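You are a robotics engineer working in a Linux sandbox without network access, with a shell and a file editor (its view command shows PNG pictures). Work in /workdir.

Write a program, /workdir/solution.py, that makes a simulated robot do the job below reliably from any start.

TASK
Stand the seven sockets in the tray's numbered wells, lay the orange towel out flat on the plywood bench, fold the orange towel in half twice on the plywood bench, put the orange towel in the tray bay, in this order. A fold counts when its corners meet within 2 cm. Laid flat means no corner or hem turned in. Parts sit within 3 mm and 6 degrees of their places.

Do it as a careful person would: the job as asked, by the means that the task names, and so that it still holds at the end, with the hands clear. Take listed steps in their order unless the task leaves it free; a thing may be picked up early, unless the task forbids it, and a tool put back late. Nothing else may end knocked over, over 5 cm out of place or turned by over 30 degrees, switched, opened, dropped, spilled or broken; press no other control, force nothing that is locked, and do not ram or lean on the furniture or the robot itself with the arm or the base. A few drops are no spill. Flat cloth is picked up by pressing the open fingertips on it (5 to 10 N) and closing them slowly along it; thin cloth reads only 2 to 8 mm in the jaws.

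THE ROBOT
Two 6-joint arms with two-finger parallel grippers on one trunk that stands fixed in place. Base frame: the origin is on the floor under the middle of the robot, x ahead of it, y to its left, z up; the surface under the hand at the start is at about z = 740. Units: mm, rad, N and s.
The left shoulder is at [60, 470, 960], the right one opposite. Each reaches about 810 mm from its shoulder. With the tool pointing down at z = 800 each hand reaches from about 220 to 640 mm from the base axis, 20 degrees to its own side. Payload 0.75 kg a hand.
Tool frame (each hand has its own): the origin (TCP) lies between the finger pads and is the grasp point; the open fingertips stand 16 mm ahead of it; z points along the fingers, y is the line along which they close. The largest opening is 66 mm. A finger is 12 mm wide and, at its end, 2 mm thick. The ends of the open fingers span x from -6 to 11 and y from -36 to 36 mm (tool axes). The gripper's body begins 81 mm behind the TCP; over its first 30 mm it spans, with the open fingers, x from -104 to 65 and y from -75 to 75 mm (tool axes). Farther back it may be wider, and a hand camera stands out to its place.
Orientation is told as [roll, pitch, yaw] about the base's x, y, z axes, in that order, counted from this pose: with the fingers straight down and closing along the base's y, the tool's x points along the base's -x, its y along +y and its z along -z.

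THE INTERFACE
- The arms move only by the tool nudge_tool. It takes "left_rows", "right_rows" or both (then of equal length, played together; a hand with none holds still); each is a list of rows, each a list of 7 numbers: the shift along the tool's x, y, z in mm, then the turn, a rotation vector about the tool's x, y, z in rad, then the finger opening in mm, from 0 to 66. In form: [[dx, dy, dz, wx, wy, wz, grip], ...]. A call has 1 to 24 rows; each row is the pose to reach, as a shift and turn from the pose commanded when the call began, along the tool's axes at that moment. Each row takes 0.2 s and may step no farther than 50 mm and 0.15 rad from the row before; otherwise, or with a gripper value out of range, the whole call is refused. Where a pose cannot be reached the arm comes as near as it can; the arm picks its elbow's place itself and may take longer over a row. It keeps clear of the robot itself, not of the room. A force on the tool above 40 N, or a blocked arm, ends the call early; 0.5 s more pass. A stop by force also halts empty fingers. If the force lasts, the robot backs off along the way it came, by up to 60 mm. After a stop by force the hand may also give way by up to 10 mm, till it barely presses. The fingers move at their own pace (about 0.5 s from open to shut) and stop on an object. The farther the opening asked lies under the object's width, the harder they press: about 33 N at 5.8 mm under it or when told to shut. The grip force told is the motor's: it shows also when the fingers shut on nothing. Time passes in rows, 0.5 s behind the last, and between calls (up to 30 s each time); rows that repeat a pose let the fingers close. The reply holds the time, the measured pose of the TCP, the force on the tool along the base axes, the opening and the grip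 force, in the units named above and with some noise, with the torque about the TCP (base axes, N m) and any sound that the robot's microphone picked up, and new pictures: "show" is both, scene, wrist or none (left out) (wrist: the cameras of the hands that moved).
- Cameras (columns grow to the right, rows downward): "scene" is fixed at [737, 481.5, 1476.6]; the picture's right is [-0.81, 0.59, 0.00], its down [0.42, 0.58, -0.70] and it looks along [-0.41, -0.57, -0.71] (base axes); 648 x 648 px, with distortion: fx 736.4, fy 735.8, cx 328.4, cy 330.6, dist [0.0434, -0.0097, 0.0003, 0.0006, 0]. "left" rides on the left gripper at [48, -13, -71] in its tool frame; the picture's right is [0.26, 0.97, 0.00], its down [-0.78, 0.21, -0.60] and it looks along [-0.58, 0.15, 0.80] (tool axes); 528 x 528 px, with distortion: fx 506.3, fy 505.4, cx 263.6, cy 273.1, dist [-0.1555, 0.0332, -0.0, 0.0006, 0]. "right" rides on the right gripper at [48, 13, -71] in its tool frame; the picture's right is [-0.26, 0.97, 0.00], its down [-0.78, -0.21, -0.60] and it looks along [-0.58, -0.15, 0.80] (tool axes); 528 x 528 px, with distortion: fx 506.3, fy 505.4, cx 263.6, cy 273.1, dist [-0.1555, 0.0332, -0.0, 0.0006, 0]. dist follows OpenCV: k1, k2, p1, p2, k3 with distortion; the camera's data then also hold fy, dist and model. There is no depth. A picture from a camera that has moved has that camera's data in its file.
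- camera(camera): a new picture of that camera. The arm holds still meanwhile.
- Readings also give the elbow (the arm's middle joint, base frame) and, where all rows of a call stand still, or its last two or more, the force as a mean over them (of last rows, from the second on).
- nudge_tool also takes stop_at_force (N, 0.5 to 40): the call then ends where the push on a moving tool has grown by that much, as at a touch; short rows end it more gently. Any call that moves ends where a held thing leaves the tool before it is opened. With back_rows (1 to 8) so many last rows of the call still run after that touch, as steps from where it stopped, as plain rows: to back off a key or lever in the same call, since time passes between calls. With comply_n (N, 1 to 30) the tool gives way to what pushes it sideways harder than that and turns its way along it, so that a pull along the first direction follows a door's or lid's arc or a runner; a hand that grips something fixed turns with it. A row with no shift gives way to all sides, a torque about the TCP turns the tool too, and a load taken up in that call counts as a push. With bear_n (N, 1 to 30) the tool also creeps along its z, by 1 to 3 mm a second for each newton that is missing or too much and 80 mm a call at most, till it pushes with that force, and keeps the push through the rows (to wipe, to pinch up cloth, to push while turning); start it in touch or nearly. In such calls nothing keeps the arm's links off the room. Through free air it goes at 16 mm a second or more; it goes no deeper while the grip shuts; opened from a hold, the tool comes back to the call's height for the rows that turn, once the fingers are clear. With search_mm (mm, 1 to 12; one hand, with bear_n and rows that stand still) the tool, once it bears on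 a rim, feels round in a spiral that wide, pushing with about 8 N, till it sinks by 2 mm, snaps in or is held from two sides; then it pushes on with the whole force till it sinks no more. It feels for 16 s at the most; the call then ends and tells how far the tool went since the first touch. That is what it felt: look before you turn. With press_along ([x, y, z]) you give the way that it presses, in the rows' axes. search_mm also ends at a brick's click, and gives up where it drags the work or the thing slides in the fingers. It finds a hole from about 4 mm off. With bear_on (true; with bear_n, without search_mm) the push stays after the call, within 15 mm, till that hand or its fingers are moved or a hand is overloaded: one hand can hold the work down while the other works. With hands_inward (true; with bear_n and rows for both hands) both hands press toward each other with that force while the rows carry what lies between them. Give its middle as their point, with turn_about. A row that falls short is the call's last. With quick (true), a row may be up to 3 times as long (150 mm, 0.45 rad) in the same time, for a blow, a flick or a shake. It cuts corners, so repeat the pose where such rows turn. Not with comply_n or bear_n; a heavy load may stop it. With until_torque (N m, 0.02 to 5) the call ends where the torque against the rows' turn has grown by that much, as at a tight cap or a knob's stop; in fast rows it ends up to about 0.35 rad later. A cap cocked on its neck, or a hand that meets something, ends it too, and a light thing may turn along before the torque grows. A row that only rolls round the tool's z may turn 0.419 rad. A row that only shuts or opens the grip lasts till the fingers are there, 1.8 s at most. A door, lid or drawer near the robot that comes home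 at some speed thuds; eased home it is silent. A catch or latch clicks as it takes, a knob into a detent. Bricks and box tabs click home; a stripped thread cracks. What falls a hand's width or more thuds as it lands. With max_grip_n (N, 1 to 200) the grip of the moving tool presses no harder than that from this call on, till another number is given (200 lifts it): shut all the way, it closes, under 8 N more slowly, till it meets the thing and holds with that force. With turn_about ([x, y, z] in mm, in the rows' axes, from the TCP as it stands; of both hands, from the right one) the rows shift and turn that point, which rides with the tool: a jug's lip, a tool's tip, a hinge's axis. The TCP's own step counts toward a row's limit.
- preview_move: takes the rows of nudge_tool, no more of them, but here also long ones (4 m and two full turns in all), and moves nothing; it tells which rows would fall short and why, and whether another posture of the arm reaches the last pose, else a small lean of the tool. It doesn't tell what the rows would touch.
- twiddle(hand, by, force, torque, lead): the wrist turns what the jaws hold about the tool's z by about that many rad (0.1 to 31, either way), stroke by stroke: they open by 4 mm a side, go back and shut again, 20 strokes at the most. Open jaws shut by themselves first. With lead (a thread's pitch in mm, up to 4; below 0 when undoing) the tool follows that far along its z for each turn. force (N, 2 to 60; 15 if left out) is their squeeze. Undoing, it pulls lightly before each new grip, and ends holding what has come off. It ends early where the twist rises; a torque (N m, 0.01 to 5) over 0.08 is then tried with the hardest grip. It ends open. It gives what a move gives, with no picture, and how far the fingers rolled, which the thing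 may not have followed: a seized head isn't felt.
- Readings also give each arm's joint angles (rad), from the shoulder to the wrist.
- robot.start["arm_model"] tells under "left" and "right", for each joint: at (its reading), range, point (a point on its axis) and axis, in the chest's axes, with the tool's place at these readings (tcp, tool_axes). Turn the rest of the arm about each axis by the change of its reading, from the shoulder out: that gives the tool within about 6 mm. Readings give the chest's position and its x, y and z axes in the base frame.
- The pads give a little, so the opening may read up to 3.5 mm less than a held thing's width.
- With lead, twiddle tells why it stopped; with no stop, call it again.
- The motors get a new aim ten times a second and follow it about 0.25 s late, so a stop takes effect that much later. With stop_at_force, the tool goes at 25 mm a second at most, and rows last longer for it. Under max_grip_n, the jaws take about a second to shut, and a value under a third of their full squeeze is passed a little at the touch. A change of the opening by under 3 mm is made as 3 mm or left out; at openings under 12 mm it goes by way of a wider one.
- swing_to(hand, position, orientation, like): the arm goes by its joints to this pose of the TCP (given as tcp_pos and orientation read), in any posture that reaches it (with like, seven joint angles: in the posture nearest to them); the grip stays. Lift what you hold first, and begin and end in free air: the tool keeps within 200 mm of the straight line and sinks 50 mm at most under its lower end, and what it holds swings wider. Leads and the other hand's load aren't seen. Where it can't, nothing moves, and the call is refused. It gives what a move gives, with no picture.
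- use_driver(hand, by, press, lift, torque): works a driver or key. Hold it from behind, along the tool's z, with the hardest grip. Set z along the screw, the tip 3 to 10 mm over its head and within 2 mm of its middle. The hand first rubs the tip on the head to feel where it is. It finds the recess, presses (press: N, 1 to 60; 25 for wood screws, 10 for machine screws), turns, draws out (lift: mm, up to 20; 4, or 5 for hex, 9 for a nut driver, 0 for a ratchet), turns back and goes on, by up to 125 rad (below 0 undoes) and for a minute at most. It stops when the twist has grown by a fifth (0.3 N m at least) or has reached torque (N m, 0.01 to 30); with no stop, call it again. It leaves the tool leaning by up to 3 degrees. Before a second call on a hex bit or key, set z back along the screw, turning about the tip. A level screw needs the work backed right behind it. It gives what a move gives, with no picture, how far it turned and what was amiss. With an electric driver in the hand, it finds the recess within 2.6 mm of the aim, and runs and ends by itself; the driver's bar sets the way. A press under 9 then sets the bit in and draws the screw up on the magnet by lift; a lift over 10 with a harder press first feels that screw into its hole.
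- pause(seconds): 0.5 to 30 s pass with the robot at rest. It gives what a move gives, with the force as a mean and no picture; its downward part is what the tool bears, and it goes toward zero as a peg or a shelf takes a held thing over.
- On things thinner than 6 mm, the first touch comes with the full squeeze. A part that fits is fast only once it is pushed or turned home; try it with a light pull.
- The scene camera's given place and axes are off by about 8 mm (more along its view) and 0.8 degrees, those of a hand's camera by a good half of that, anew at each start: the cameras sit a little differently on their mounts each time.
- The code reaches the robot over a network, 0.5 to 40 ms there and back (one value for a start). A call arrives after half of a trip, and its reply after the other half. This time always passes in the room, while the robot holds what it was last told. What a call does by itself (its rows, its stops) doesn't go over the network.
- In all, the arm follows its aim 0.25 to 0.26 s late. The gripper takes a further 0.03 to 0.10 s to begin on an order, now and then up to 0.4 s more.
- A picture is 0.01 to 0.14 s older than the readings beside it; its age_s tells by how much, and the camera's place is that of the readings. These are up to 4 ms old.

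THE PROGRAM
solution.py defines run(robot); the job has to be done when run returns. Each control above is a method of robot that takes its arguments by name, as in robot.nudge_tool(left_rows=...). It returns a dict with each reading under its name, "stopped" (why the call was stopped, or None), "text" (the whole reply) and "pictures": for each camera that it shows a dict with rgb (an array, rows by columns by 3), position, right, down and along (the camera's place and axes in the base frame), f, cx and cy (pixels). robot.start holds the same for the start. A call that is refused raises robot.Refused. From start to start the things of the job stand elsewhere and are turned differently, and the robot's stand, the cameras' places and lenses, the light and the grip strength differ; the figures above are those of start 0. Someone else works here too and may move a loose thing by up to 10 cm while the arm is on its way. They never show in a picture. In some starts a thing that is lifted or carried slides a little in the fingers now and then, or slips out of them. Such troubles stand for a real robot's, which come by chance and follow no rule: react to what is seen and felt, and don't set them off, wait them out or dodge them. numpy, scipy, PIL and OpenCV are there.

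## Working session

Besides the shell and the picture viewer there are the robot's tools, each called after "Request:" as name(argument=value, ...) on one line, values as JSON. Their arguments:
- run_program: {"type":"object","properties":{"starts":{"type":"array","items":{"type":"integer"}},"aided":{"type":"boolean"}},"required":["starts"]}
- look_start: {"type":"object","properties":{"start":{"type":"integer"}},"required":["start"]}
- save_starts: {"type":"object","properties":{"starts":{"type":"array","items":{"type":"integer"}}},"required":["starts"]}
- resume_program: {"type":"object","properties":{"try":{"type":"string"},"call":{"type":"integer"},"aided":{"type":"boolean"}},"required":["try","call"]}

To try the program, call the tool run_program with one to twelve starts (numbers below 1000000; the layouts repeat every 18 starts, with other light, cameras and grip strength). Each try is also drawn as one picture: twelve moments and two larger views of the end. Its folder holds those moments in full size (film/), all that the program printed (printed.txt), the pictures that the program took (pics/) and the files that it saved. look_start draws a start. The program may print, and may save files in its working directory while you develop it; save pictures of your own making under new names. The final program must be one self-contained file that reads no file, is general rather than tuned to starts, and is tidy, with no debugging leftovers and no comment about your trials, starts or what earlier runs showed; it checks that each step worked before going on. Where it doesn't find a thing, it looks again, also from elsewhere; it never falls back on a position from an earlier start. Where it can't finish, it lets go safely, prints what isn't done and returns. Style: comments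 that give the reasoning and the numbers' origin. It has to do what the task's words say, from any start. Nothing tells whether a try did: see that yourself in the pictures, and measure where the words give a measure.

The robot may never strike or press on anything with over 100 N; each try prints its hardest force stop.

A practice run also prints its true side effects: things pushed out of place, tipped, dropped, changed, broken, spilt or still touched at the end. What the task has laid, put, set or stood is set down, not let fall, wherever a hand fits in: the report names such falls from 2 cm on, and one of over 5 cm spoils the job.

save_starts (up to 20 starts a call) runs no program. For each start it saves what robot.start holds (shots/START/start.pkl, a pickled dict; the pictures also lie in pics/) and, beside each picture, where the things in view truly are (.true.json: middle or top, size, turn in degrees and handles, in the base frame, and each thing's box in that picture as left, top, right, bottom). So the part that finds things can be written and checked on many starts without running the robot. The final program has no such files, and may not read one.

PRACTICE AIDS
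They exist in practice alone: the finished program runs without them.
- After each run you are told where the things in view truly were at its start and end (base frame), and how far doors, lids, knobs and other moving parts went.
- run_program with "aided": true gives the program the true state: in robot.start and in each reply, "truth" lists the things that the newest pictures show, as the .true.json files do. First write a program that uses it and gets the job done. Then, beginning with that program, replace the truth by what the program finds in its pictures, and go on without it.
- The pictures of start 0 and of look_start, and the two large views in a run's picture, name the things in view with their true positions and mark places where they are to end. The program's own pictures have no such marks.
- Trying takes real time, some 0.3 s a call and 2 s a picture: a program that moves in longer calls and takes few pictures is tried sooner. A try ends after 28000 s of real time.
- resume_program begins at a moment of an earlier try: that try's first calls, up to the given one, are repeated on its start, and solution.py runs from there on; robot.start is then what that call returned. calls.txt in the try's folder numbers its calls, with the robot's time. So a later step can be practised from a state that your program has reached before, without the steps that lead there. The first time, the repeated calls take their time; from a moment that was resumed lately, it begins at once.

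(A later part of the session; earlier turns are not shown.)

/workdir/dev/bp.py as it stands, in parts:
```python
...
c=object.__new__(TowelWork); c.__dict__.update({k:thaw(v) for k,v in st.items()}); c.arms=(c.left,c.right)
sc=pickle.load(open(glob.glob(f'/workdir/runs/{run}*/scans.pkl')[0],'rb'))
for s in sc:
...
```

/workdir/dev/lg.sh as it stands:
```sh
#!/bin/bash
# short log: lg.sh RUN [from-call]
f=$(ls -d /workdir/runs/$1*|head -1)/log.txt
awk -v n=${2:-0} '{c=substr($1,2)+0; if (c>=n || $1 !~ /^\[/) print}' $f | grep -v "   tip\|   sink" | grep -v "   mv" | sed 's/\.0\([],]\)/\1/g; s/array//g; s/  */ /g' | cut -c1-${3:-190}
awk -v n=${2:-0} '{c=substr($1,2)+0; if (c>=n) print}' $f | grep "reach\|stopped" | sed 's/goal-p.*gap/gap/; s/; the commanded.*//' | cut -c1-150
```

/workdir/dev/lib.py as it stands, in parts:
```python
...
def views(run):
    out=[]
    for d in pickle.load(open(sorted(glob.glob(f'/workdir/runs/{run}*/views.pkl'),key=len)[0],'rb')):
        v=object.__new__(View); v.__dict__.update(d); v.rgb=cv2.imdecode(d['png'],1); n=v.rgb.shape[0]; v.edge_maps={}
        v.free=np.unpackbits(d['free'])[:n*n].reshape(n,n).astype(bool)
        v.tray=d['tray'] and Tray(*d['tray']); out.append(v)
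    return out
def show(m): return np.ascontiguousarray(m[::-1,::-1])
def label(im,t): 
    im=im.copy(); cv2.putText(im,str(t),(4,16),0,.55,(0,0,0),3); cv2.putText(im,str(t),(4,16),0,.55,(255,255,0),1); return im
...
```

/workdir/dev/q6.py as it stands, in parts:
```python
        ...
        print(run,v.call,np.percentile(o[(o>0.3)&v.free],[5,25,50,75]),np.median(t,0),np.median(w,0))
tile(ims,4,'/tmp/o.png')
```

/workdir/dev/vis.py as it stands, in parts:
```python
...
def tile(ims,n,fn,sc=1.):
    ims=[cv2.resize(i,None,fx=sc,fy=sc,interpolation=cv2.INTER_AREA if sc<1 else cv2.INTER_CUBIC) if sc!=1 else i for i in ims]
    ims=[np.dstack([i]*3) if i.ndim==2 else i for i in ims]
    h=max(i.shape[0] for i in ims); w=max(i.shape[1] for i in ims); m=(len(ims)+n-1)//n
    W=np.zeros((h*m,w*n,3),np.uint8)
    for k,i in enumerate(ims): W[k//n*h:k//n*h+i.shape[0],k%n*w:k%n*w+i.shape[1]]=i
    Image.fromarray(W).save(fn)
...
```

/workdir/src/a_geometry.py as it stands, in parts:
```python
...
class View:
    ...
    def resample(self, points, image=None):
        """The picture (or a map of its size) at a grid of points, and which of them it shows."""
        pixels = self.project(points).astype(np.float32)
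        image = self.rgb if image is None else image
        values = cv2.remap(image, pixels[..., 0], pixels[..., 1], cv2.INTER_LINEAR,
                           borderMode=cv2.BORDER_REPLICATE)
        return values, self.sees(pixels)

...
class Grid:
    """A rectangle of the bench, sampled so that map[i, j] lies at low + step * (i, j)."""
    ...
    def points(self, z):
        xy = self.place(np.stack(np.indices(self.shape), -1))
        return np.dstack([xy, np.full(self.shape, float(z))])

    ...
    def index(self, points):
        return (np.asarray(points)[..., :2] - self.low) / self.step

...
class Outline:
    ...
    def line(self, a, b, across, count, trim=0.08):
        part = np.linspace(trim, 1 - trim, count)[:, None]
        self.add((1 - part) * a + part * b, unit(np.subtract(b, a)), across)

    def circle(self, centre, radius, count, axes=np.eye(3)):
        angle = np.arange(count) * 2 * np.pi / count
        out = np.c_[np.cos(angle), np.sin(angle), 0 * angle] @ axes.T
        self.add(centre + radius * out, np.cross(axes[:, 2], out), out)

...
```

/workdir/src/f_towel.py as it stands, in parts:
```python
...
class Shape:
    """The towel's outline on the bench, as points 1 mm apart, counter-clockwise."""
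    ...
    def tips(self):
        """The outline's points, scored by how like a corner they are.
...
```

Request:
run_program(starts=[7,13,3,11,5,14,4,6], aided=true)

```text
start 7: the program ran to its end; ended at 655 s after 417 calls; force stops 0; side effects: none; picture: runs/036_start7/film.png
truly, at the start (base frame, mm): eleven millimetre socket middle [296.0, -11.0, 758.0], turned 20.0 degrees; thirteen millimetre socket middle [345.0, -321.0, 759.0], turned 14.0 degrees; fifteen millimetre socket middle [342.0, 53.0, 760.0], turned 80.0 degrees; seventeen millimetre socket middle [289.0, 154.0, 760.0], turned -101.0 degrees; nineteen millimetre socket middle [296.0, 104.0, 761.0], turned 170.0 degrees; twenty-two millimetre socket middle [310.0, -58.0, 762.0], turned -64.0 degrees; twenty-four millimetre socket middle [311.0, -169.0, 762.0], turned 144.0 degrees; orange towel middle [505.0, -298.0, 760.0], its own corners [[544.0, -317.0, 743.0], [581.0, -206.0, 743.0], [344.0, -308.0, 743.0], [519.0, -434.0, 743.0]], 27% lying open; plywood bench top [600.0, -140.0, 740.0], turned 90.0 degrees; tray bay top [527.0, 23.0, 748.0], turned -90.0 degrees; call-out tray middle [502.0, 23.0, 760.0], turned -90.0 degrees; red tape gun middle [459.0, 269.0, 769.0], turned 2.0 degrees
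truly, at the end (base frame, mm): eleven millimetre socket middle [402.0, 145.0, 766.0], turned 44.0 degrees; thirteen millimetre socket middle [402.0, 114.0, 767.0], turned 15.0 degrees; fifteen millimetre socket middle [402.0, 79.0, 768.0], turned 68.0 degrees; seventeen millimetre socket middle [403.0, 42.0, 768.0], turned -80.0 degrees; nineteen millimetre socket middle [402.0, 1.0, 769.0], turned 157.0 degrees; twenty-two millimetre socket middle [403.0, -41.0, 770.0], turned -59.0 degrees; twenty-four millimetre socket middle [402.0, -89.0, 770.0], turned 129.0 degrees; orange towel middle [369.0, -268.0, 765.0], its own corners [[433.0, -190.0, 743.0], [401.0, -379.0, 748.0], [416.0, -255.0, 744.0], [449.0, -305.0, 756.0]], 22% lying open; plywood bench top [600.0, -140.0, 740.0], turned 90.0 degrees; tray bay top [527.0, 23.0, 748.0], turned -90.0 degrees; red tape gun middle [459.0, 269.0, 769.0], turned 2.0 degrees
truly, parts that move: brown carton right wall turns from 90 (shut) to 0 (open) degrees: 2 at the start, 2 to 2 on the way, 2 at the end; brown carton back wall turns from 90 (shut) to 0 (open) degrees: 178 at the start, 178 to 178 on the way, 178 at the end; brown carton back top flap turns from 90 (shut) to 0 (open) degrees: 0 at the start, 0 to 0 on the way, 0 at the end; brown carton right bottom flap turns from 90 (shut) to 0 (open) degrees: -0 at the start, -0 to -0 on the way, -0 at the end; brown carton back bottom flap turns from 90 (shut) to 0 (open) degrees: 0 at the start, 0 to 0 on the way, 0 at the end; brown carton left wall turns from 90 (shut) to 0 (open) degrees: 2 at the start, 2 to 2 on the way, 2 at the end; brown carton right top flap turns from 90 (shut) to 0 (open) degrees: -0 at the start, -0 to -0 on the way, -0 at the end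; brown carton left top flap turns from 90 (shut) to 0 (open) degrees: 0 at the start, 0 to 0 on the way, 0 at the end

start 13: the program ran to its end; ended at 770 s after 425 calls; force stops 0; side effects: none; picture: runs/036_start13/film.png
truly, at the start (base frame, mm): eleven millimetre socket middle [300.0, 4.0, 758.0], turned 15.0 degrees; thirteen millimetre socket middle [299.0, -65.0, 759.0], turned 82.0 degrees; fifteen millimetre socket middle [304.0, 152.0, 760.0], turned 153.0 degrees; seventeen millimetre socket middle [314.0, 212.0, 760.0], turned -66.0 degrees; nineteen millimetre socket middle [284.0, 56.0, 761.0], turned 141.0 degrees; twenty-two millimetre socket middle [384.0, -125.0, 762.0], turned -111.0 degrees; twenty-four millimetre socket middle [304.0, -127.0, 762.0], turned -112.0 degrees; orange towel middle [533.0, -265.0, 762.0], its own corners [[567.0, -297.0, 743.0], [624.0, -198.0, 743.0], [384.0, -265.0, 744.0], [549.0, -397.0, 743.0]], 26% lying open; plywood bench top [600.0, -90.0, 740.0], turned 90.0 degrees; tray bay top [527.0, 73.0, 748.0], turned -90.0 degrees; call-out tray middle [502.0, 73.0, 760.0], turned -90.0 degrees; red tape gun middle [458.0, 319.0, 769.0], turned 2.0 degrees
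truly, at the end (base frame, mm): eleven millimetre socket middle [402.0, 195.0, 766.0], turned 39.0 degrees; thirteen millimetre socket middle [403.0, 163.0, 767.0], turned 87.0 degrees; fifteen millimetre socket middle [282.0, 176.0, 751.0], turned 33.0 degrees; seventeen millimetre socket middle [402.0, 93.0, 768.0], turned -68.0 degrees; nineteen millimetre socket middle [402.0, 51.0, 769.0], turned 131.0 degrees; twenty-two millimetre socket middle [402.0, 8.0, 770.0], turned -103.0 degrees; twenty-four millimetre socket middle [402.0, -38.0, 770.0], turned -102.0 degrees; orange towel middle [374.0, -346.0, 747.0], its own corners [[258.0, -102.0, 767.0], [377.0, -334.0, 757.0], [564.0, -532.0, 747.0], [277.0, -513.0, 748.0]], 53% lying open; plywood bench top [600.0, -90.0, 740.0], turned 90.0 degrees; tray bay top [527.0, 73.0, 748.0], turned -90.0 degrees; brown carton right bottom flap middle [370.0, 490.0, 744.0], turned to -0.0 degrees (shut 90.0, open 0.0); red tape gun middle [458.0, 319.0, 769.0], turned 2.0 degrees; brown carton back bottom flap middle [366.0, 525.0, 751.0], turned to 0.0 degrees (shut 90.0, open 0.0); brown carton right wall middle [455.0, 490.0, 744.0], turned to 2.0 degrees (shut 90.0, open 0.0); brown carton back wall middle [455.0, 525.0, 751.0], turned to 178.0 degrees (shut 90.0, open 0.0); brown carton right top flap middle [540.0, 490.0, 744.0], turned to -0.0 degrees (shut 90.0, open 0.0)
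truly, parts that move: brown carton right bottom flap turns from 90 (shut) to 0 (open) degrees: -0 at the start, -0 to -0 on the way, -0 at the end; brown carton back bottom flap turns from 90 (shut) to 0 (open) degrees: 0 at the start, 0 to 0 on the way, 0 at the end; brown carton right wall turns from 90 (shut) to 0 (open) degrees: 2 at the start, 2 to 2 on the way, 2 at the end; brown carton back wall turns from 90 (shut) to 0 (open) degrees: 178 at the start, 178 to 178 on the way, 178 at the end; brown carton right top flap turns from 90 (shut) to 0 (open) degrees: -0 at the start, -0 to -0 on the way, -0 at the end; brown carton back top flap turns from 90 (shut) to 0 (open) degrees: 0 at the start, 0 to 0 on the way, 0 at the end

start 3: the program ran to its end; ended at 872 s after 480 calls; force stops 0; side effects: none; picture: runs/036_start3/film.png
truly, at the start (base frame, mm): eleven millimetre socket middle [291.0, 93.0, 758.0], turned -165.0 degrees; thirteen millimetre socket middle [324.0, 54.0, 759.0], turned 177.0 degrees; fifteen millimetre socket middle [271.0, 303.0, 760.0], turned -110.0 degrees; seventeen millimetre socket middle [333.0, 156.0, 760.0], turned -46.0 degrees; nineteen millimetre socket middle [320.0, 232.0, 761.0], turned 81.0 degrees; twenty-two millimetre socket middle [316.0, -2.0, 762.0], turned -114.0 degrees; twenty-four millimetre socket middle [359.0, -68.0, 762.0], turned -68.0 degrees; orange towel middle [504.0, -214.0, 760.0], its own corners [[540.0, -242.0, 743.0], [603.0, -150.0, 743.0], [352.0, -153.0, 743.0], [487.0, -349.0, 749.0]], 28% lying open; plywood bench top [600.0, -40.0, 740.0], turned 90.0 degrees; tray bay top [527.0, 123.0, 748.0], turned -90.0 degrees; call-out tray middle [502.0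, 123.0, 760.0], turned -90.0 degrees; red tape gun middle [459.0, 369.0, 769.0], turned 2.0 degrees
truly, at the end (base frame, mm): eleven millimetre socket middle [400.0, 244.0, 766.0], turned -132.0 degrees; thirteen millimetre socket middle [401.0, 212.0, 767.0], turned -163.0 degrees; fifteen millimetre socket middle [402.0, 178.0, 768.0], turned -116.0 degrees; seventeen millimetre socket middle [402.0, 142.0, 768.0], turned -45.0 degrees; nineteen millimetre socket middle [400.0, 102.0, 769.0], turned 76.0 degrees; twenty-two millimetre socket middle [402.0, 57.0, 770.0], turned -105.0 degrees; twenty-four millimetre socket middle [401.0, 12.0, 770.0], turned -59.0 degrees; orange towel middle [380.0, -217.0, 747.0], its own corners [[288.0, -470.0, 754.0], [473.0, -265.0, 743.0], [394.0, -51.0, 743.0], [588.0, -181.0, 743.0]], 58% lying open; plywood bench top [600.0, -40.0, 740.0], turned 90.0 degrees; tray bay top [526.0, 123.0, 748.0], turned -90.0 degrees; red tape gun middle [459.0, 369.0, 769.0], turned 2.0 degrees; brown carton right bottom flap middle [370.0, 540.0, 744.0], turned to -0.0 degrees (shut 90.0, open 0.0); brown carton back bottom flap middle [366.0, 575.0, 751.0], turned to 0.0 degrees (shut 90.0, open 0.0); brown carton right wall middle [455.0, 540.0, 744.0], turned to 2.0 degrees (shut 90.0, open 0.0); brown carton back wall middle [455.0, 575.0, 751.0], turned to 178.0 degrees (shut 90.0, open 0.0); brown carton right top flap middle [540.0, 540.0, 744.0], turned to -0.0 degrees (shut 90.0, open 0.0)
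truly, parts that move: brown carton right bottom flap turns from 90 (shut) to 0 (open) degrees: -0 at the start, -0 to -0 on the way, -0 at the end; brown carton back bottom flap turns from 90 (shut) to 0 (open) degrees: 0 at the start, 0 to 0 on the way, 0 at the end; brown carton right wall turns from 90 (shut) to 0 (open) degrees: 2 at the start, 2 to 2 on the way, 2 at the end; brown carton back wall turns from 90 (shut) to 0 (open) degrees: 178 at the start, 178 to 178 on the way, 178 at the end; brown carton right top flap turns from 90 (shut) to 0 (open) degrees: -0 at the start, -0 to -0 on the way, -0 at the end

start 11: the program ran to its end; ended at 756 s after 422 calls; force stops 0; side effects: none; picture: runs/036_start11/film.png
truly, at the start (base frame, mm): eleven millimetre socket middle [373.0, 64.0, 758.0], turned -134.0 degrees; thirteen millimetre socket middle [321.0, -17.0, 759.0], turned 43.0 degrees; fifteen millimetre socket middle [348.0, 115.0, 760.0], turned 88.0 degrees; seventeen millimetre socket middle [387.0, 107.0, 760.0], turned 180.0 degrees; nineteen millimetre socket middle [349.0, 161.0, 761.0], turned 49.0 degrees; twenty-two millimetre socket middle [382.0, 5.0, 762.0], turned 97.0 degrees; twenty-four millimetre socket middle [386.0, -213.0, 762.0], turned 0.0 degrees; orange towel middle [527.0, -201.0, 762.0], its own corners [[557.0, -231.0, 743.0], [619.0, -133.0, 743.0], [378.0, -192.0, 744.0], [561.0, -327.0, 743.0]], 25% lying open; plywood bench top [650.0, -40.0, 740.0], turned 90.0 degrees; tray bay top [577.0, 123.0, 748.0], turned -90.0 degrees; call-out tray middle [552.0, 123.0, 760.0], turned -90.0 degrees; red tape gun middle [509.0, 369.0, 769.0], turned 2.0 degrees
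truly, at the end (base frame, mm): eleven millimetre socket middle [452.0, 244.0, 766.0], turned -120.0 degrees; thirteen millimetre socket middle [452.0, 214.0, 767.0], turned 69.0 degrees; fifteen millimetre socket middle [453.0, 179.0, 768.0], turned 105.0 degrees; seventeen millimetre socket middle [453.0, 142.0, 768.0], turned 165.0 degrees; nineteen millimetre socket middle [452.0, 103.0, 769.0], turned 51.0 degrees; twenty-two millimetre socket middle [453.0, 58.0, 770.0], turned 97.0 degrees; twenty-four millimetre socket middle [453.0, 12.0, 770.0], turned -14.0 degrees; orange towel middle [436.0, -301.0, 747.0], its own corners [[594.0, -400.0, 743.0], [352.0, -552.0, 743.0], [577.0, -199.0, 743.0], [351.0, -46.0, 753.0]], 58% lying open; plywood bench top [650.0, -40.0, 740.0], turned 90.0 degrees; tray bay top [577.0, 123.0, 748.0], turned -90.0 degrees; brown carton right bottom flap middle [420.0, 540.0, 744.0], turned to -0.0 degrees (shut 90.0, open 0.0); red tape gun middle [509.0, 369.0, 769.0], turned 2.0 degrees; brown carton back bottom flap middle [416.0, 575.0, 751.0], turned to 0.0 degrees (shut 90.0, open 0.0); blue t-shirt middle [526.0, -643.0, 768.0], its own corners (two of the hem, then the upper outer ends) [[441.0, -644.0, 741.0], [552.0, -606.0, 741.0], [425.0, -783.0, 748.0], [479.0, -522.0, 741.0]], the middle of its top edge [669.0, -707.0, 742.0], 21% lying open; call-out tray middle [552.0, 123.0, 760.0], turned -90.0 degrees
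truly, parts that move: brown carton right bottom flap turns from 90 (shut) to 0 (open) degrees: -0 at the start, -0 to -0 on the way, -0 at the end; brown carton back bottom flap turns from 90 (shut) to 0 (open) degrees: 0 at the start, 0 to 0 on the way, 0 at the end; brown carton right wall turns from 90 (shut) to 0 (open) degrees: 2 at the start, 2 to 2 on the way, 2 at the end; brown carton back wall turns from 90 (shut) to 0 (open) degrees: 178 at the start, 178 to 178 on the way, 178 at the end; brown carton back top flap turns from 90 (shut) to 0 (open) degrees: 0 at the start, 0 to 0 on the way, 0 at the end

start 5: the program ran to its end; ended at 768 s after 419 calls; force stops 0; side effects: none; picture: runs/036_start5/film.png
truly, at the start (base frame, mm): eleven millimetre socket middle [397.0, -36.0, 758.0], turned -58.0 degrees; thirteen millimetre socket middle [324.0, 151.0, 759.0], turned 146.0 degrees; fifteen millimetre socket middle [278.0, 187.0, 760.0], turned 63.0 degrees; seventeen millimetre socket middle [319.0, 313.0, 760.0], turned 11.0 degrees; nineteen millimetre socket middle [333.0, 208.0, 761.0], turned -94.0 degrees; twenty-two millimetre socket middle [314.0, 96.0, 762.0], turned -91.0 degrees; twenty-four millimetre socket middle [306.0, -30.0, 762.0], turned -78.0 degrees; orange towel middle [526.0, -178.0, 762.0], its own corners [[566.0, -189.0, 743.0], [585.0, -76.0, 743.0], [380.0, -226.0, 744.0], [587.0, -298.0, 743.0]], 26% lying open; plywood bench top [600.0, 10.0, 740.0], turned 90.0 degrees; tray bay top [527.0, 173.0, 748.0], turned -90.0 degrees; call-out tray middle [502.0, 173.0, 760.0], turned -90.0 degrees; red tape gun middle [459.0, 419.0, 769.0], turned 2.0 degrees
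truly, at the end (base frame, mm): eleven millimetre socket middle [402.0, 294.0, 766.0], turned -41.0 degrees; thirteen millimetre socket middle [402.0, 263.0, 767.0], turned 136.0 degrees; fifteen millimetre socket middle [402.0, 228.0, 768.0], turned 74.0 degrees; seventeen millimetre socket middle [402.0, 192.0, 768.0], turned 6.0 degrees; nineteen millimetre socket middle [403.0, 152.0, 769.0], turned -121.0 degrees; twenty-two millimetre socket middle [402.0, 109.0, 770.0], turned -83.0 degrees; twenty-four millimetre socket middle [402.0, 63.0, 770.0], turned -67.0 degrees; orange towel middle [403.0, -249.0, 743.0], its own corners [[568.0, -46.0, 744.0], [274.0, -21.0, 749.0], [230.0, -442.0, 744.0], [516.0, -475.0, 762.0]], 97% lying open; plywood bench top [600.0, 10.0, 740.0], turned 90.0 degrees; tray bay top [527.0, 173.0, 748.0], turned -90.0 degrees; red tape gun middle [459.0, 419.0, 769.0], turned 2.0 degrees; blue t-shirt middle [476.0, -593.0, 768.0], its own corners (two of the hem, then the upper outer ends) [[391.0, -594.0, 741.0], [502.0, -556.0, 741.0], [375.0, -733.0, 748.0], [430.0, -470.0, 741.0]], the middle of its top edge [619.0, -657.0, 742.0], 21% lying open; call-out tray middle [502.0, 173.0, 760.0], turned -90.0 degrees
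truly, parts that move: brown carton back top flap turns from 90 (shut) to 0 (open) degrees: 0 at the start, 0 to 0 on the way, 0 at the end; brown carton back wall turns from 90 (shut) to 0 (open) degrees: 178 at the start, 178 to 178 on the way, 178 at the end; brown carton right wall turns from 90 (shut) to 0 (open) degrees: 2 at the start, 2 to 2 on the way, 2 at the end; brown carton right bottom flap turns from 90 (shut) to 0 (open) degrees: -0 at the start, -0 to -0 on the way, -0 at the end; brown carton back bottom flap turns from 90 (shut) to 0 (open) degrees: 0 at the start, 0 to 0 on the way, 0 at the end; brown carton right top flap turns from 90 (shut) to 0 (open) degrees: -0 at the start, -0 to -0 on the way, -0 at the end

start 14: the program ran to its end; ended at 1301 s after 646 calls; force stops 1, the hardest at 40 N; side effects: none; picture: runs/036_start14/film.png
truly, at the start (base frame, mm): eleven millimetre socket middle [377.0, 102.0, 758.0], turned 56.0 degrees; thirteen millimetre socket middle [387.0, 185.0, 759.0], turned -31.0 degrees; fifteen millimetre socket middle [321.0, 271.0, 760.0], turned 59.0 degrees; seventeen millimetre socket middle [376.0, 300.0, 760.0], turned -86.0 degrees; nineteen millimetre socket middle [375.0, 234.0, 761.0], turned 54.0 degrees; twenty-two millimetre socket middle [373.0, 20.0, 762.0], turned 173.0 degrees; twenty-four millimetre socket middle [362.0, -93.0, 762.0], turned 26.0 degrees; orange towel middle [567.0, -154.0, 761.0], its own corners [[597.0, -184.0, 743.0], [659.0, -86.0, 743.0], [406.0, -155.0, 744.0], [588.0, -283.0, 743.0]], 27% lying open; plywood bench top [650.0, 10.0, 740.0], turned 90.0 degrees; tray bay top [577.0, 173.0, 748.0], turned -90.0 degrees; call-out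 tray middle [552.0, 173.0, 760.0], turned -90.0 degrees; red tape gun middle [508.0, 419.0, 769.0], turned 2.0 degrees
truly, at the end (base frame, mm): eleven millimetre socket middle [449.0, 294.0, 766.0], turned 75.0 degrees; thirteen millimetre socket middle [449.0, 263.0, 767.0], turned -15.0 degrees; fifteen millimetre socket middle [450.0, 230.0, 768.0], turned 42.0 degrees; seventeen millimetre socket middle [450.0, 192.0, 768.0], turned -92.0 degrees; nineteen millimetre socket middle [451.0, 152.0, 769.0], turned 53.0 degrees; twenty-two millimetre socket middle [410.0, 4.0, 755.0], turned -161.0 degrees; twenty-four millimetre socket middle [451.0, 64.0, 770.0], turned 42.0 degrees; orange towel middle [489.0, -213.0, 744.0], its own corners [[644.0, -423.0, 743.0], [350.0, -428.0, 743.0], [329.0, -10.0, 767.0], [606.0, 12.0, 748.0]], 96% lying open; plywood bench top [650.0, 10.0, 740.0], turned 90.0 degrees; tray bay top [576.0, 175.0, 748.0], turned -89.0 degrees; red tape gun middle [508.0, 419.0, 769.0], turned 2.0 degrees; brown carton right bottom flap middle [420.0, 590.0, 744.0], turned to -0.0 degrees (shut 90.0, open 0.0); brown carton back bottom flap middle [416.0, 625.0, 751.0], turned to 0.0 degrees (shut 90.0, open 0.0); blue t-shirt middle [527.0, -591.0, 767.0], its own corners (two of the hem, then the upper outer ends) [[441.0, -593.0, 741.0], [552.0, -556.0, 741.0], [426.0, -733.0, 748.0], [488.0, -453.0, 741.0]], the middle of its top edge [669.0, -656.0, 742.0], 22% lying open; brown carton right wall middle [505.0, 590.0, 744.0], turned to 2.0 degrees (shut 90.0, open 0.0); brown carton back wall middle [505.0, 625.0, 751.0], turned to 178.0 degrees (shut 90.0, open 0.0)
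truly, parts that move: brown carton back top flap turns from 90 (shut) to 0 (open) degrees: 0 at the start, 0 to 0 on the way, 0 at the end; brown carton right wall turns from 90 (shut) to 0 (open) degrees: 2 at the start, 2 to 2 on the way, 2 at the end; brown carton back wall turns from 90 (shut) to 0 (open) degrees: 178 at the start, 178 to 178 on the way, 178 at the end; brown carton back bottom flap turns from 90 (shut) to 0 (open) degrees: 0 at the start, 0 to 0 on the way, 0 at the end; brown carton right bottom flap turns from 90 (shut) to 0 (open) degrees: -0 at the start, -0 to -0 on the way, -0 at the end; brown carton right top flap turns from 90 (shut) to 0 (open) degrees: -0 at the start, -0 to -0 on the way, -0 at the end

start 4: the program ran to its end; ended at 822 s after 421 calls; force stops 0; side effects: none; picture: runs/036_start4/film.png
truly, at the start (base frame, mm): eleven millimetre socket middle [400.0, 28.0, 758.0], turned -14.0 degrees; thirteen millimetre socket middle [331.0, 235.0, 759.0], turned -43.0 degrees; fifteen millimetre socket middle [314.0, 100.0, 760.0], turned 10.0 degrees; seventeen millimetre socket middle [333.0, 284.0, 760.0], turned -132.0 degrees; nineteen millimetre socket middle [271.0, 298.0, 761.0], turned 128.0 degrees; twenty-two millimetre socket middle [335.0, -128.0, 762.0], turned -111.0 degrees; twenty-four millimetre socket middle [305.0, 41.0, 762.0], turned -142.0 degrees; orange towel middle [539.0, -111.0, 763.0], its own corners [[574.0, -137.0, 743.0], [617.0, -24.0, 743.0], [381.0, -112.0, 744.0], [555.0, -238.0, 743.0]], 25% lying open; plywood bench top [600.0, 60.0, 740.0], turned 90.0 degrees; tray bay top [527.0, 223.0, 748.0], turned -90.0 degrees; call-out tray middle [502.0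, 223.0, 760.0], turned -90.0 degrees; red tape gun middle [458.0, 469.0, 769.0], turned 2.0 degrees
truly, at the end (base frame, mm): eleven millimetre socket middle [403.0, 344.0, 766.0], turned 19.0 degrees; thirteen millimetre socket middle [402.0, 314.0, 767.0], turned -64.0 degrees; fifteen millimetre socket middle [403.0, 279.0, 768.0], turned 39.0 degrees; seventeen millimetre socket middle [403.0, 243.0, 768.0], turned -158.0 degrees; nineteen millimetre socket middle [402.0, 203.0, 769.0], turned 112.0 degrees; twenty-two millimetre socket middle [402.0, 159.0, 770.0], turned -90.0 degrees; twenty-four millimetre socket middle [402.0, 113.0, 770.0], turned -123.0 degrees; orange towel middle [412.0, -109.0, 760.0], its own corners [[475.0, -71.0, 743.0], [405.0, -128.0, 742.0], [357.0, 16.0, 743.0], [407.0, -89.0, 760.0]], 26% lying open; plywood bench top [600.0, 60.0, 740.0], turned 90.0 degrees; tray bay top [528.0, 223.0, 748.0], turned -90.0 degrees; red tape gun middle [458.0, 469.0, 769.0], turned 2.0 degrees; blue t-shirt middle [477.0, -542.0, 768.0], its own corners (two of the hem, then the upper outer ends) [[391.0, -543.0, 741.0], [502.0, -506.0, 741.0], [376.0, -683.0, 748.0], [429.0, -422.0, 741.0]], the middle of its top edge [619.0, -606.0, 742.0], 21% lying open; call-out tray middle [502.0, 223.0, 760.0], turned -90.0 degrees; brown carton back bottom flap middle [366.0, 675.0, 751.0], turned to 0.0 degrees (shut 90.0, open 0.0); brown carton back wall middle [455.0, 675.0, 751.0], turned to 178.0 degrees (shut 90.0, open 0.0)
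truly, parts that move: brown carton back bottom flap turns from 90 (shut) to 0 (open) degrees: 0 at the start, 0 to 0 on the way, 0 at the end; brown carton back wall turns from 90 (shut) to 0 (open) degrees: 178 at the start, 178 to 178 on the way, 178 at the end; brown carton right wall turns from 90 (shut) to 0 (open) degrees: 2 at the start, 2 to 2 on the way, 2 at the end

start 6: the program ran to its end; ended at 877 s after 472 calls; force stops 0; side effects: none; picture: runs/036_start6/film.png
truly, at the start (base frame, mm): eleven millimetre socket middle [309.0, 125.0, 758.0], turned 42.0 degrees; thirteen millimetre socket middle [276.0, 412.0, 759.0], turned 93.0 degrees; fifteen millimetre socket middle [382.0, 35.0, 760.0], turned -45.0 degrees; seventeen millimetre socket middle [333.0, 316.0, 760.0], turned 82.0 degrees; nineteen millimetre socket middle [279.0, 198.0, 761.0], turned -52.0 degrees; twenty-two millimetre socket middle [443.0, 23.0, 762.0], turned 6.0 degrees; twenty-four millimetre socket middle [322.0, 60.0, 762.0], turned -122.0 degrees; orange towel middle [549.0, -105.0, 760.0], its own corners [[587.0, -119.0, 743.0], [613.0, -9.0, 743.0], [396.0, -135.0, 744.0], [596.0, -236.0, 743.0]], 26% lying open; plywood bench top [600.0, 60.0, 740.0], turned 90.0 degrees; tray bay top [527.0, 223.0, 748.0], turned -90.0 degrees; call-out tray middle [502.0, 223.0, 760.0], turned -90.0 degrees; red tape gun middle [459.0, 469.0, 769.0], turned 2.0 degrees
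truly, at the end (base frame, mm): eleven millimetre socket middle [402.0, 345.0, 766.0], turned 74.0 degrees; thirteen millimetre socket middle [402.0, 313.0, 767.0], turned 56.0 degrees; fifteen millimetre socket middle [402.0, 278.0, 768.0], turned -26.0 degrees; seventeen millimetre socket middle [402.0, 242.0, 768.0], turned 51.0 degrees; nineteen millimetre socket middle [402.0, 202.0, 769.0], turned -52.0 degrees; twenty-two millimetre socket middle [403.0, 159.0, 770.0], turned 5.0 degrees; twenty-four millimetre socket middle [402.0, 113.0, 770.0], turned -109.0 degrees; orange towel middle [363.0, -198.0, 751.0], its own corners [[295.0, 57.0, 750.0], [413.0, -180.0, 755.0], [546.0, -384.0, 752.0], [283.0, -365.0, 766.0]], 42% lying open; plywood bench top [600.0, 60.0, 740.0], turned 90.0 degrees; tray bay top [527.0, 223.0, 748.0], turned -90.0 degrees; red tape gun middle [459.0, 469.0, 769.0], turned 2.0 degrees; blue t-shirt middle [476.0, -543.0, 768.0], its own corners (two of the hem, then the upper outer ends) [[391.0, -544.0, 741.0], [502.0, -506.0, 741.0], [375.0, -683.0, 748.0], [429.0, -422.0, 741.0]], the middle of its top edge [619.0, -607.0, 742.0], 21% lying open; call-out tray middle [502.0, 223.0, 760.0], turned -90.0 degrees; brown carton right bottom flap middle [370.0, 640.0, 744.0], turned to -0.0 degrees (shut 90.0, open 0.0); brown carton back bottom flap middle [366.0, 675.0, 751.0], turned to 0.0 degrees (shut 90.0, open 0.0); brown carton back wall middle [455.0, 675.0, 751.0], turned to 178.0 degrees (shut 90.0, open 0.0)
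truly, parts that move: brown carton right bottom flap turns from 90 (shut) to 0 (open) degrees: -0 at the start, -0 to -0 on the way, -0 at the end; brown carton back bottom flap turns from 90 (shut) to 0 (open) degrees: 0 at the start, 0 to 0 on the way, 0 at the end; brown carton back wall turns from 90 (shut) to 0 (open) degrees: 178 at the start, 178 to 178 on the way, 178 at the end; brown carton right top flap turns from 90 (shut) to 0 (open) degrees: -0 at the start, -0 to -0 on the way, -0 at the end; brown carton right wall turns from 90 (shut) to 0 (open) degrees: 2 at the start, 2 to 2 on the way, 2 at the end
```

```bash
cd /workdir/dev; cat > sum.sh <<'E'
#!/bin/bash
# sum.sh RUN : one block per start
for d in $(ls -d /workdir/runs/$1_*); do echo "== $(basename $d) stages: $(grep STAGE $d/log.txt | awk '{printf "%s", $5}') $(grep 'real time' $d/log.txt)"; grep "SOCKETS\|STUCK\|Error\|TOWEL END\|TOWEL fold\|TOWEL stowed" $d/log.txt | sed 's/ tips.*//; s/\.00//g; s/, /,/g' | awk '!/SOCKETS/ || !s++' | cut -c1-150; done
E
chmod +x sum.sh; ./sum.sh 036
```

```text
== 036_start11 stages: 00011110000 [422 756s] real time 1307.08
[229 297s] SOCKETS 11:1.2/0 13:1.8/0 15:0.7/0 17:0.5/0 19:1.8/0 22:0.6/0 24:0.6/0 [552.0,123.0,760.0] -90
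[419 753s] STUCK the towel is not laid flat
[421 756s] TOWEL END [[292,378,3],[50,530,3],[275,177,3],[49,24,13]] open 0.58 top 766
== 036_start13 stages: 00011100000 [425 770s] real time 1436.49
[224 325s] STUCK sockets not in their wells: [15]
[227 328s] SOCKETS 11:1.7/0 13:0.4/0 15:131.0/90 17:1.8/0 19:1.1/0 22:1.2/0 24:1.1/0 [502.0,73.0,760.0] -90
[422 766s] STUCK the towel is not laid flat
[424 770s] TOWEL END [[6,30,27],[125,262,17],[312,460,7],[25,441,8]] open 0.53 top 771
== 036_start14 stages: 00000000000 [646 1301s] real time 2625.87
[362 634s] STUCK sockets not in their wells: [11,22]
[365 640s] SOCKETS 11:0.5/0 13:0.5/0 15:1.3/0 17:0.7/0 19:0.5/0 22:137.7/90 24:2.8/0 [550.0,175.0,760.0] -89
[643 1298s] STUCK the towel is not laid flat
[645 1301s] TOWEL END [[344,453,3],[50,458,3],[29,40,27],[306,18,8]] open 0.96 top 767
== 036_start3 stages: 00010000000 [480 872s] real time 1718.33
[207 255s] SOCKETS 11:2.1/0 13:1.1/0 15:0.7/0 17:0.5/0 19:2.1/0 22:1.4/0 24:1.1/0 [501.0,123.0,760.0] -90
[313 480s] TOWEL fold 1 [[56,452,7],[53,436,11],[45,34,17],[77,14,3]] open 0.51 top 761
[477 869s] STUCK the towel is not laid flat
[479 872s] TOWEL END [[37,448,14],[222,243,3],[143,29,3],[337,159,3]] open 0.58 top 770
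== 036_start4 stages: 00000001111 [421 822s] real time 1783.05
[210 257s] SOCKETS 11:0.6/0 13:1.8/0 15:0.7/0 17:1.5/0 19:1.8/0 22:1.3/0 24:1.7/0 [502.0,223.0,760.0] -90
[418 818s] STUCK the towel is not laid flat
[420 822s] TOWEL END [[223,149,3],[153,206,2],[105,62,3],[155,167,20]] open 0.26 top 801
== 036_start5 stages: 00000000111 [419 768s] real time 1616.54
[210 262s] SOCKETS 11:1.2/0 13:1.1/0 15:1.2/0 17:1.1/0 19:0.5/0 22:1.3/0 24:1.7/0 [502.0,173.0,760.0] -90
[416 764s] STUCK the towel is not folded
[418 768s] TOWEL END [[316,74,4],[22,49,9],[-22,470,4],[264,503,22]] open 0.97 top 764
== 036_start6 stages: 00000120000 [472 877s] real time 1616.75
[200 230s] SOCKETS 11:1.7/0 13:1.1/0 15:1.2/0 17:1.1/0 19:1.1/0 22:0.8/0 24:1.7/0 [502.0,223.0,760.0] -90
[371 628s] TOWEL fold 1 [[58,463,4],[40,447,3],[57,27,13],[61,26,3]] open 0.51 top 759
[391 671s] TOWEL fold 2 [[89,36,19],[66,15,17],[55,34,11],[59,34,3]] open 0.27 top 790
[469 874s] STUCK the towel is not laid flat
[471 877s] TOWEL END [[43,21,10],[161,258,15],[294,462,12],[31,443,26]] open 0.42 top 782
== 036_start7 stages: 00011111110 [417 655s] real time 1034.59
[264 360s] SOCKETS 11:1.7/0 13:1.8/0 15:1.2/0 17:0.5/0 19:1.1/0 22:0.8/0 24:1.3/0 [502.0,23.0,760.0] -90
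[414 653s] STUCK the towel is not laid flat
[416 655s] TOWEL END [[181,68,3],[149,257,8],[164,133,4],[197,183,16]] open 0.22 top 804
```

```bash
cd /workdir/dev; cat > sc.py <<'E'
# sheet of scans: sc.py [-n NCOL] RUN...  (mosaic + outline + tips + true corners)
from lib import *
args=sys.argv[1:]; ncol=6
if args[0]=='-n': ncol=int(args[1]); args=args[2:]
ims=[]
for run in args:
    lo,hi=0,9999
    if ':' in run: run,r=run.split(':'); lo,hi=(int(x) for x in r.split('-'))
    vs=views(run); sc=pickle.load(open(sorted(glob.glob(f'/workdir/runs/{run}*/scans.pkl'),key=len)[0],'rb')); prev=0
    for s in sc:
        mine_=[v for v in vs if v.tag=='scan' and prev<v.call<=s['call']]; prev=s['call']
        if not lo<=s['call']<=hi: continue
        g=Grid(s['low'],s['low']+np.array(s['shape'])-1.001,1.0); g.shape=s['shape']; im=np.zeros(s['shape']+(3,),np.uint8)
        for v in mine_[::-1]:
            a,seen=v.resample(g.points(744)); im[seen]=a[seen]
        m=np.unpackbits(s['mask'])[:np.prod(s['shape'])].reshape(s['shape']).astype(bool); sh=Shape(g,m)
        def px(p): i=g.index(p); return int(i[1]),int(i[0])
        for p in sh.ring[::3]: cv2.circle(im,px(p),1,(0,255,255),-1)
        if s['truth'] is not None:
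            for p in s['truth']: cv2.circle(im,px(p),9,(0,0,255),3)
        for t in sh.tips()[:5]: cv2.line(im,px(t.point),px(t.point-(8+50*t.score)*t.inward),(0,255,0),4)
        y0=130 if g.index(sh.middle)[1]<680 else 370
        k=1584/ncol/660
        ims.append(label(cv2.resize(show(im[40:540,y0:y0+660]),None,fx=k,fy=k,interpolation=cv2.INTER_AREA),f"{run[-2:]} {s['call']}"))
    while len(ims)%ncol and len(args)>1 and hi==9999: ims.append(ims[0]*0)
tile(ims,ncol,'/tmp/o.png')
E
python3 sc.py 036_start11 036_start13 036_start3 036_start7
cat > tl.sh <<'E'
#!/bin/bash
# compact towel log
./lg.sh $1 ${2:-0} 170 | grep "pinch\|PAIR\|STAGE\|fits 434 290\|fits 434.00 290\|stopped\|held thing\|reach\|force" | sed 's/ miss \[[^]]*\]//; s/ force \[[^]]*\]//; s/ [0-9]*s\]/]/; s/\.[0-9]*\([] ]\)/\1/g; s/pinch //; s/left/L/; s/right/R/' | awk '{printf "%s%s", $0, ($2=="STAGE")?"\n":" | "}' | cut -c1-${3:-420}; echo
E
chmod +x tl.sh; ./tl.sh 036_start11 230; ./tl.sh 036_start7 265
```

```text
[231] STAGE 0 0 0
[236] R tip [ 389 -185 738] lean 0 GAP 3.50 | [245] STAGE 0 0 0
[245] PAIR 0 [362 -19 740 ] [ 677 -355 740 ] | [251] L tip [365 -42 739] lean 0 GAP 4.10 | [257] R tip [ 667 -336 740] lean 0 GAP 5.10 | [271] STAGE 0 0 0
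[271] PAIR 0 [336 -41 740 ] [ 577 -410 740 ] | [278] L tip [346 -63 739] lean 0 GAP 2.50 | [283] R tip [ 559 -395 739] lean 0 GAP 3.70 | [297] fits 434 290 [-14 -3 2 -5 ] 14 1.00 | [297] STAGE 0 1 0
[305] fits 434 290 [-15 -2 3 -4] 12 0.99 | [305] STAGE 1 1 1
[313] fits 434 290 [-11 1 2 -4] 13 0.99 | [313] STAGE 1 1 2
[321] fits 434 290 [-11 1 2 -4] 13 0.99 | [321] STAGE 1 1 3
[328] R tip [ 417 -105 742] lean 0 GAP 3.90 | [336] STAGE 0 0 0
[336] PAIR 0 [364 -54 740 ] [ 598 -286 740 ] | [343] L tip [371 -77 741] lean 0 GAP 2.40 | [349] R tip [ 579 -275 739] lean 0 GAP 6.80 | [362] STAGE 0 0 0
[362] PAIR 0 [325 -62 740 ] [ 603 -383 740 ] | [369] L tip [329 -83 740 ] lean 0 GAP 3.10 | [374] R tip [ 582 -373 739 ] lean 0 GAP 3.90 | [386] fits 434 290 [-19 -2 -14 -10] 19 0.97 | [386] STAGE 0 0 0
[392] R tip [559 -77 741] lean 0 GAP 4.00 | [401] STAGE 0 0 0
[401] PAIR 0 [323 -33 740 ] [ 585 -470 740 ] | [407] L tip [330 -56 739] lean 0 GAP 2.90 | [412] R tip [ 581 -451 736] lean 0 GAP 3.70 | [256]    mv r tip [ 665 -337  740] gap 45 stopped in row 9 (R hand): the held thing L the tool | [277]    mv l tip [346 -61 739] gap 16 stopped in row 14 (L hand): the held thing left the tool | [368]    mv l tip [326 -81 740] gap 10 stopped in row 15 (L hand): the held thing left t

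[268] STAGE 0 0 0
[274] R tip [ 361 -298 738] lean 0 GAP 2.40 | [287] STAGE 0 0 0
[287] PAIR 0 [ 294 -134 740 ] [ 635 -516 740 ] | [294] L tip [ 301 -153 741] lean 0 GAP 2.70 | [299] R tip [ 629 -496 739] lean 0 GAP 2.70 | [313] STAGE 0 0 0
[313] PAIR 0 [ 289 -146 740 ] [ 517 -501 740 ] | [319] L tip [ 296 -166 741] lean 0 GAP 4.40 | [326] R tip [ 499 -493 738 ] lean 0 GAP 2.70 | [340] fits 434 290 [ -9 -10 1 -5] 15 0.99 | [340] STAGE 0 1 0
[346] fits 434 290 [-12 -11 1 -6] 17 0.99 | [346] STAGE 1 1 1
[352] fits 434 290 [-12 -10 0 -7] 16 0.99 | [352] STAGE 1 1 2
[358] fits 434 290 [ -7 -10 0 -11] 16 0.99 | [358] STAGE 1 1 3
[365] R tip [ 291 -442 740] lean 0 GAP 0.00 | [373] fits 434 290 [-11 -8 -0 -14] 17 0.99 | [373] STAGE 0 1 0
[383] fits 434 290 [-12 -8 -1 -14] 17 0.99 | [383] STAGE 1 1 1
[393] fits 434 290 [-12 -8 -0 -13] 17 0.99 | [393] STAGE 1 1 2
[403] fits 434 290 [-12 -9 -0 -14] 18 0.99 | [403] STAGE 1 0 0
[410] R tip [ 508 -388 742 ] lean 0 GAP 4.10 | [324]    mv r tip [ 495 -496  737] gap 27 stopped in row 12 (R hand): the held thing L the tool | [325]    mv r tip [ 497 -493  737] gap 11 stopped in row 11 (R hand): the held thing L the tool | 
```

View /tmp/o.png

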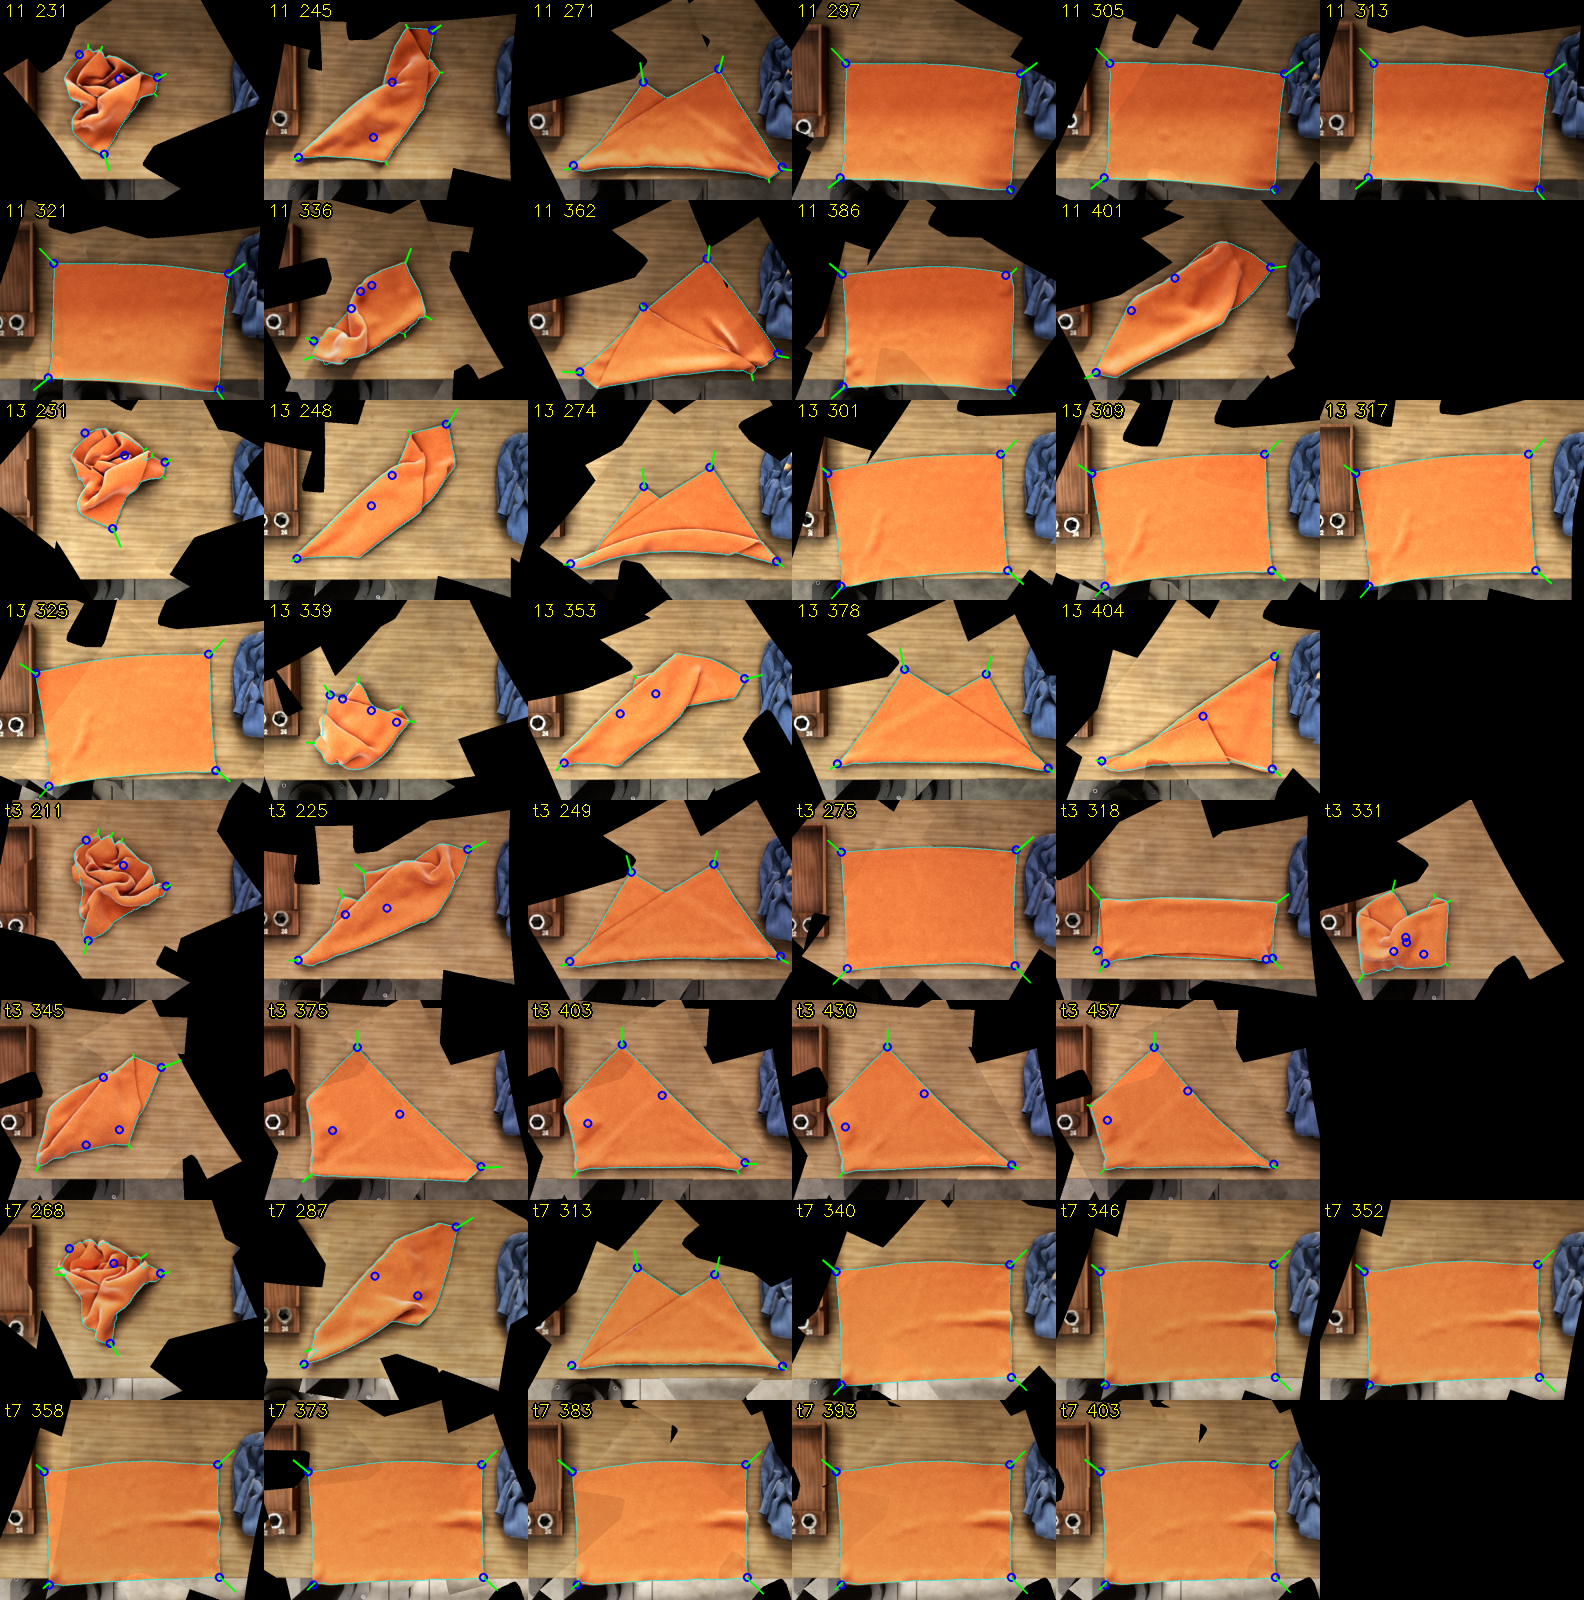

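```bash
cd /workdir/dev; for r in 11 13 7 3; do grep -h -B2 "TOWEL laid" ../runs/036_start$r/log.txt | sed -n 5,7p | cut -c1-170; grep -h "SCAN" ../runs/036_start$r/log.txt | sed -n 4p | cut -c1-170; done; python3 sc.py 036_start4 036_start5 036_start6 036_start14
```

```text
[287 447s]    mv l tip [342.8 -76.5 753.7] goal-p [ 7.7  9.8 -3.7] rot [1.1 0.3 1.6] F [-0.8 -3.6  0.3] gap 2.80  
[287 447s]    mv r tip [ 354.2 -473.3  752.1] goal-p [-1.5 -3.1 -2.1] rot [-0.2 -0.  -0.7] F [1.1 5.8 0.9] gap 3.50  
[288 447s] TOWEL laid [[571.0, -504.0, 743.0], [345.0, -487.0, 756.0], [333.0, -67.0, 781.0], [594.0, -67.0, 746.0]] open 0.81 top 781.00 sides [227.1 420.8 263.3 437.8] 
[297 461s] SCAN area 0.99 open 0.98 top 749.00 [[572.0, -504.0, 743.0], [282.0, -480.0, 731.0], [311.0, -54.0, 744.0], [598.0, -68.0, 746.0]] [291.4 427.4 286.5 436.9]
[291 479s]    mv l tip [ 303.8 -115.   759.1] goal-p [ 0.5  1.3 -9. ] rot [1.  0.5 0.9] F [0.6 0.8 1.2] gap 2.00  
[291 479s]    mv r tip [ 311.2 -517.7  748.8] goal-p [-3.6 -5.7  1.2] rot [ 0.   0.7 -0.6] F [0.9 1.3 2.1] gap 2.00  
[292 479s] TOWEL laid [[575.0, -502.0, 743.0], [308.0, -518.0, 752.0], [296.0, -104.0, 782.0], [528.0, -70.0, 753.0]] open 0.84 top 787.00 sides [267.5 415.2 236.1 435.3]
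[301 492s] SCAN area 0.99 open 0.97 top 754.00 [[575.0, -502.0, 743.0], [284.0, -520.0, 750.0], [246.0, -103.0, 747.0], [528.0, -70.0, 753.0]] [291.5 418.5 283.8 435.3]
[330 532s]    mv l tip [ 300.3 -173.1  761.4] goal-p [  2.2   5.5 -11.2] rot [1.2 0.5 0.3] F [ 1.3 -2.9  0.7] gap 3.10  
[330 532s]    mv r tip [ 305.9 -575.5  750.2] goal-p [-2.8 -1.6 -0.2] rot [-0.4  0.7 -0.7] F [0.5 1.5 0.4] gap 2.40  
[331 532s] TOWEL laid [[544.0, -578.0, 743.0], [301.0, -582.0, 755.0], [289.0, -154.0, 766.0], [525.0, -144.0, 744.0]] open 0.85 top 775.00 sides [243.3 428.3 237.2 434.4
[340 546s] SCAN area 0.99 open 0.97 top 759.00 [[544.0, -578.0, 743.0], [262.0, -582.0, 747.0], [242.0, -157.0, 735.0], [525.0, -144.0, 744.0]] [282.1 425.6 283.4 434.4]
[265 391s]    mv l tip [301.7 -69.7 751.2] goal-p [ 0.6  1.8 -1.2] rot [0.3 0.  0.2] F [ 0.4 -1.5  2.6] gap 2.40  
[265 391s]    mv r tip [ 308.5 -473.7  753.1] goal-p [-4.2 -4.1 -3.1] rot [ 0.1  0.7 -0.4] F [ 2.2 -0.8  1. ] gap 3.80  
[266 391s] TOWEL laid [[582.0, -496.0, 743.0], [304.0, -488.0, 767.0], [305.0, -74.0, 779.0], [576.0, -58.0, 743.0]] open 0.93 top 779.00 sides [279.2 414.2 273.8 438. ] 
[275 406s] SCAN area 0.99 open 0.97 top 750.00 [[583.0, -495.0, 743.0], [293.0, -492.0, 745.0], [285.0, -73.0, 750.0], [577.0, -58.0, 743.0]] [290.  419.1 292.4 437. ]
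```

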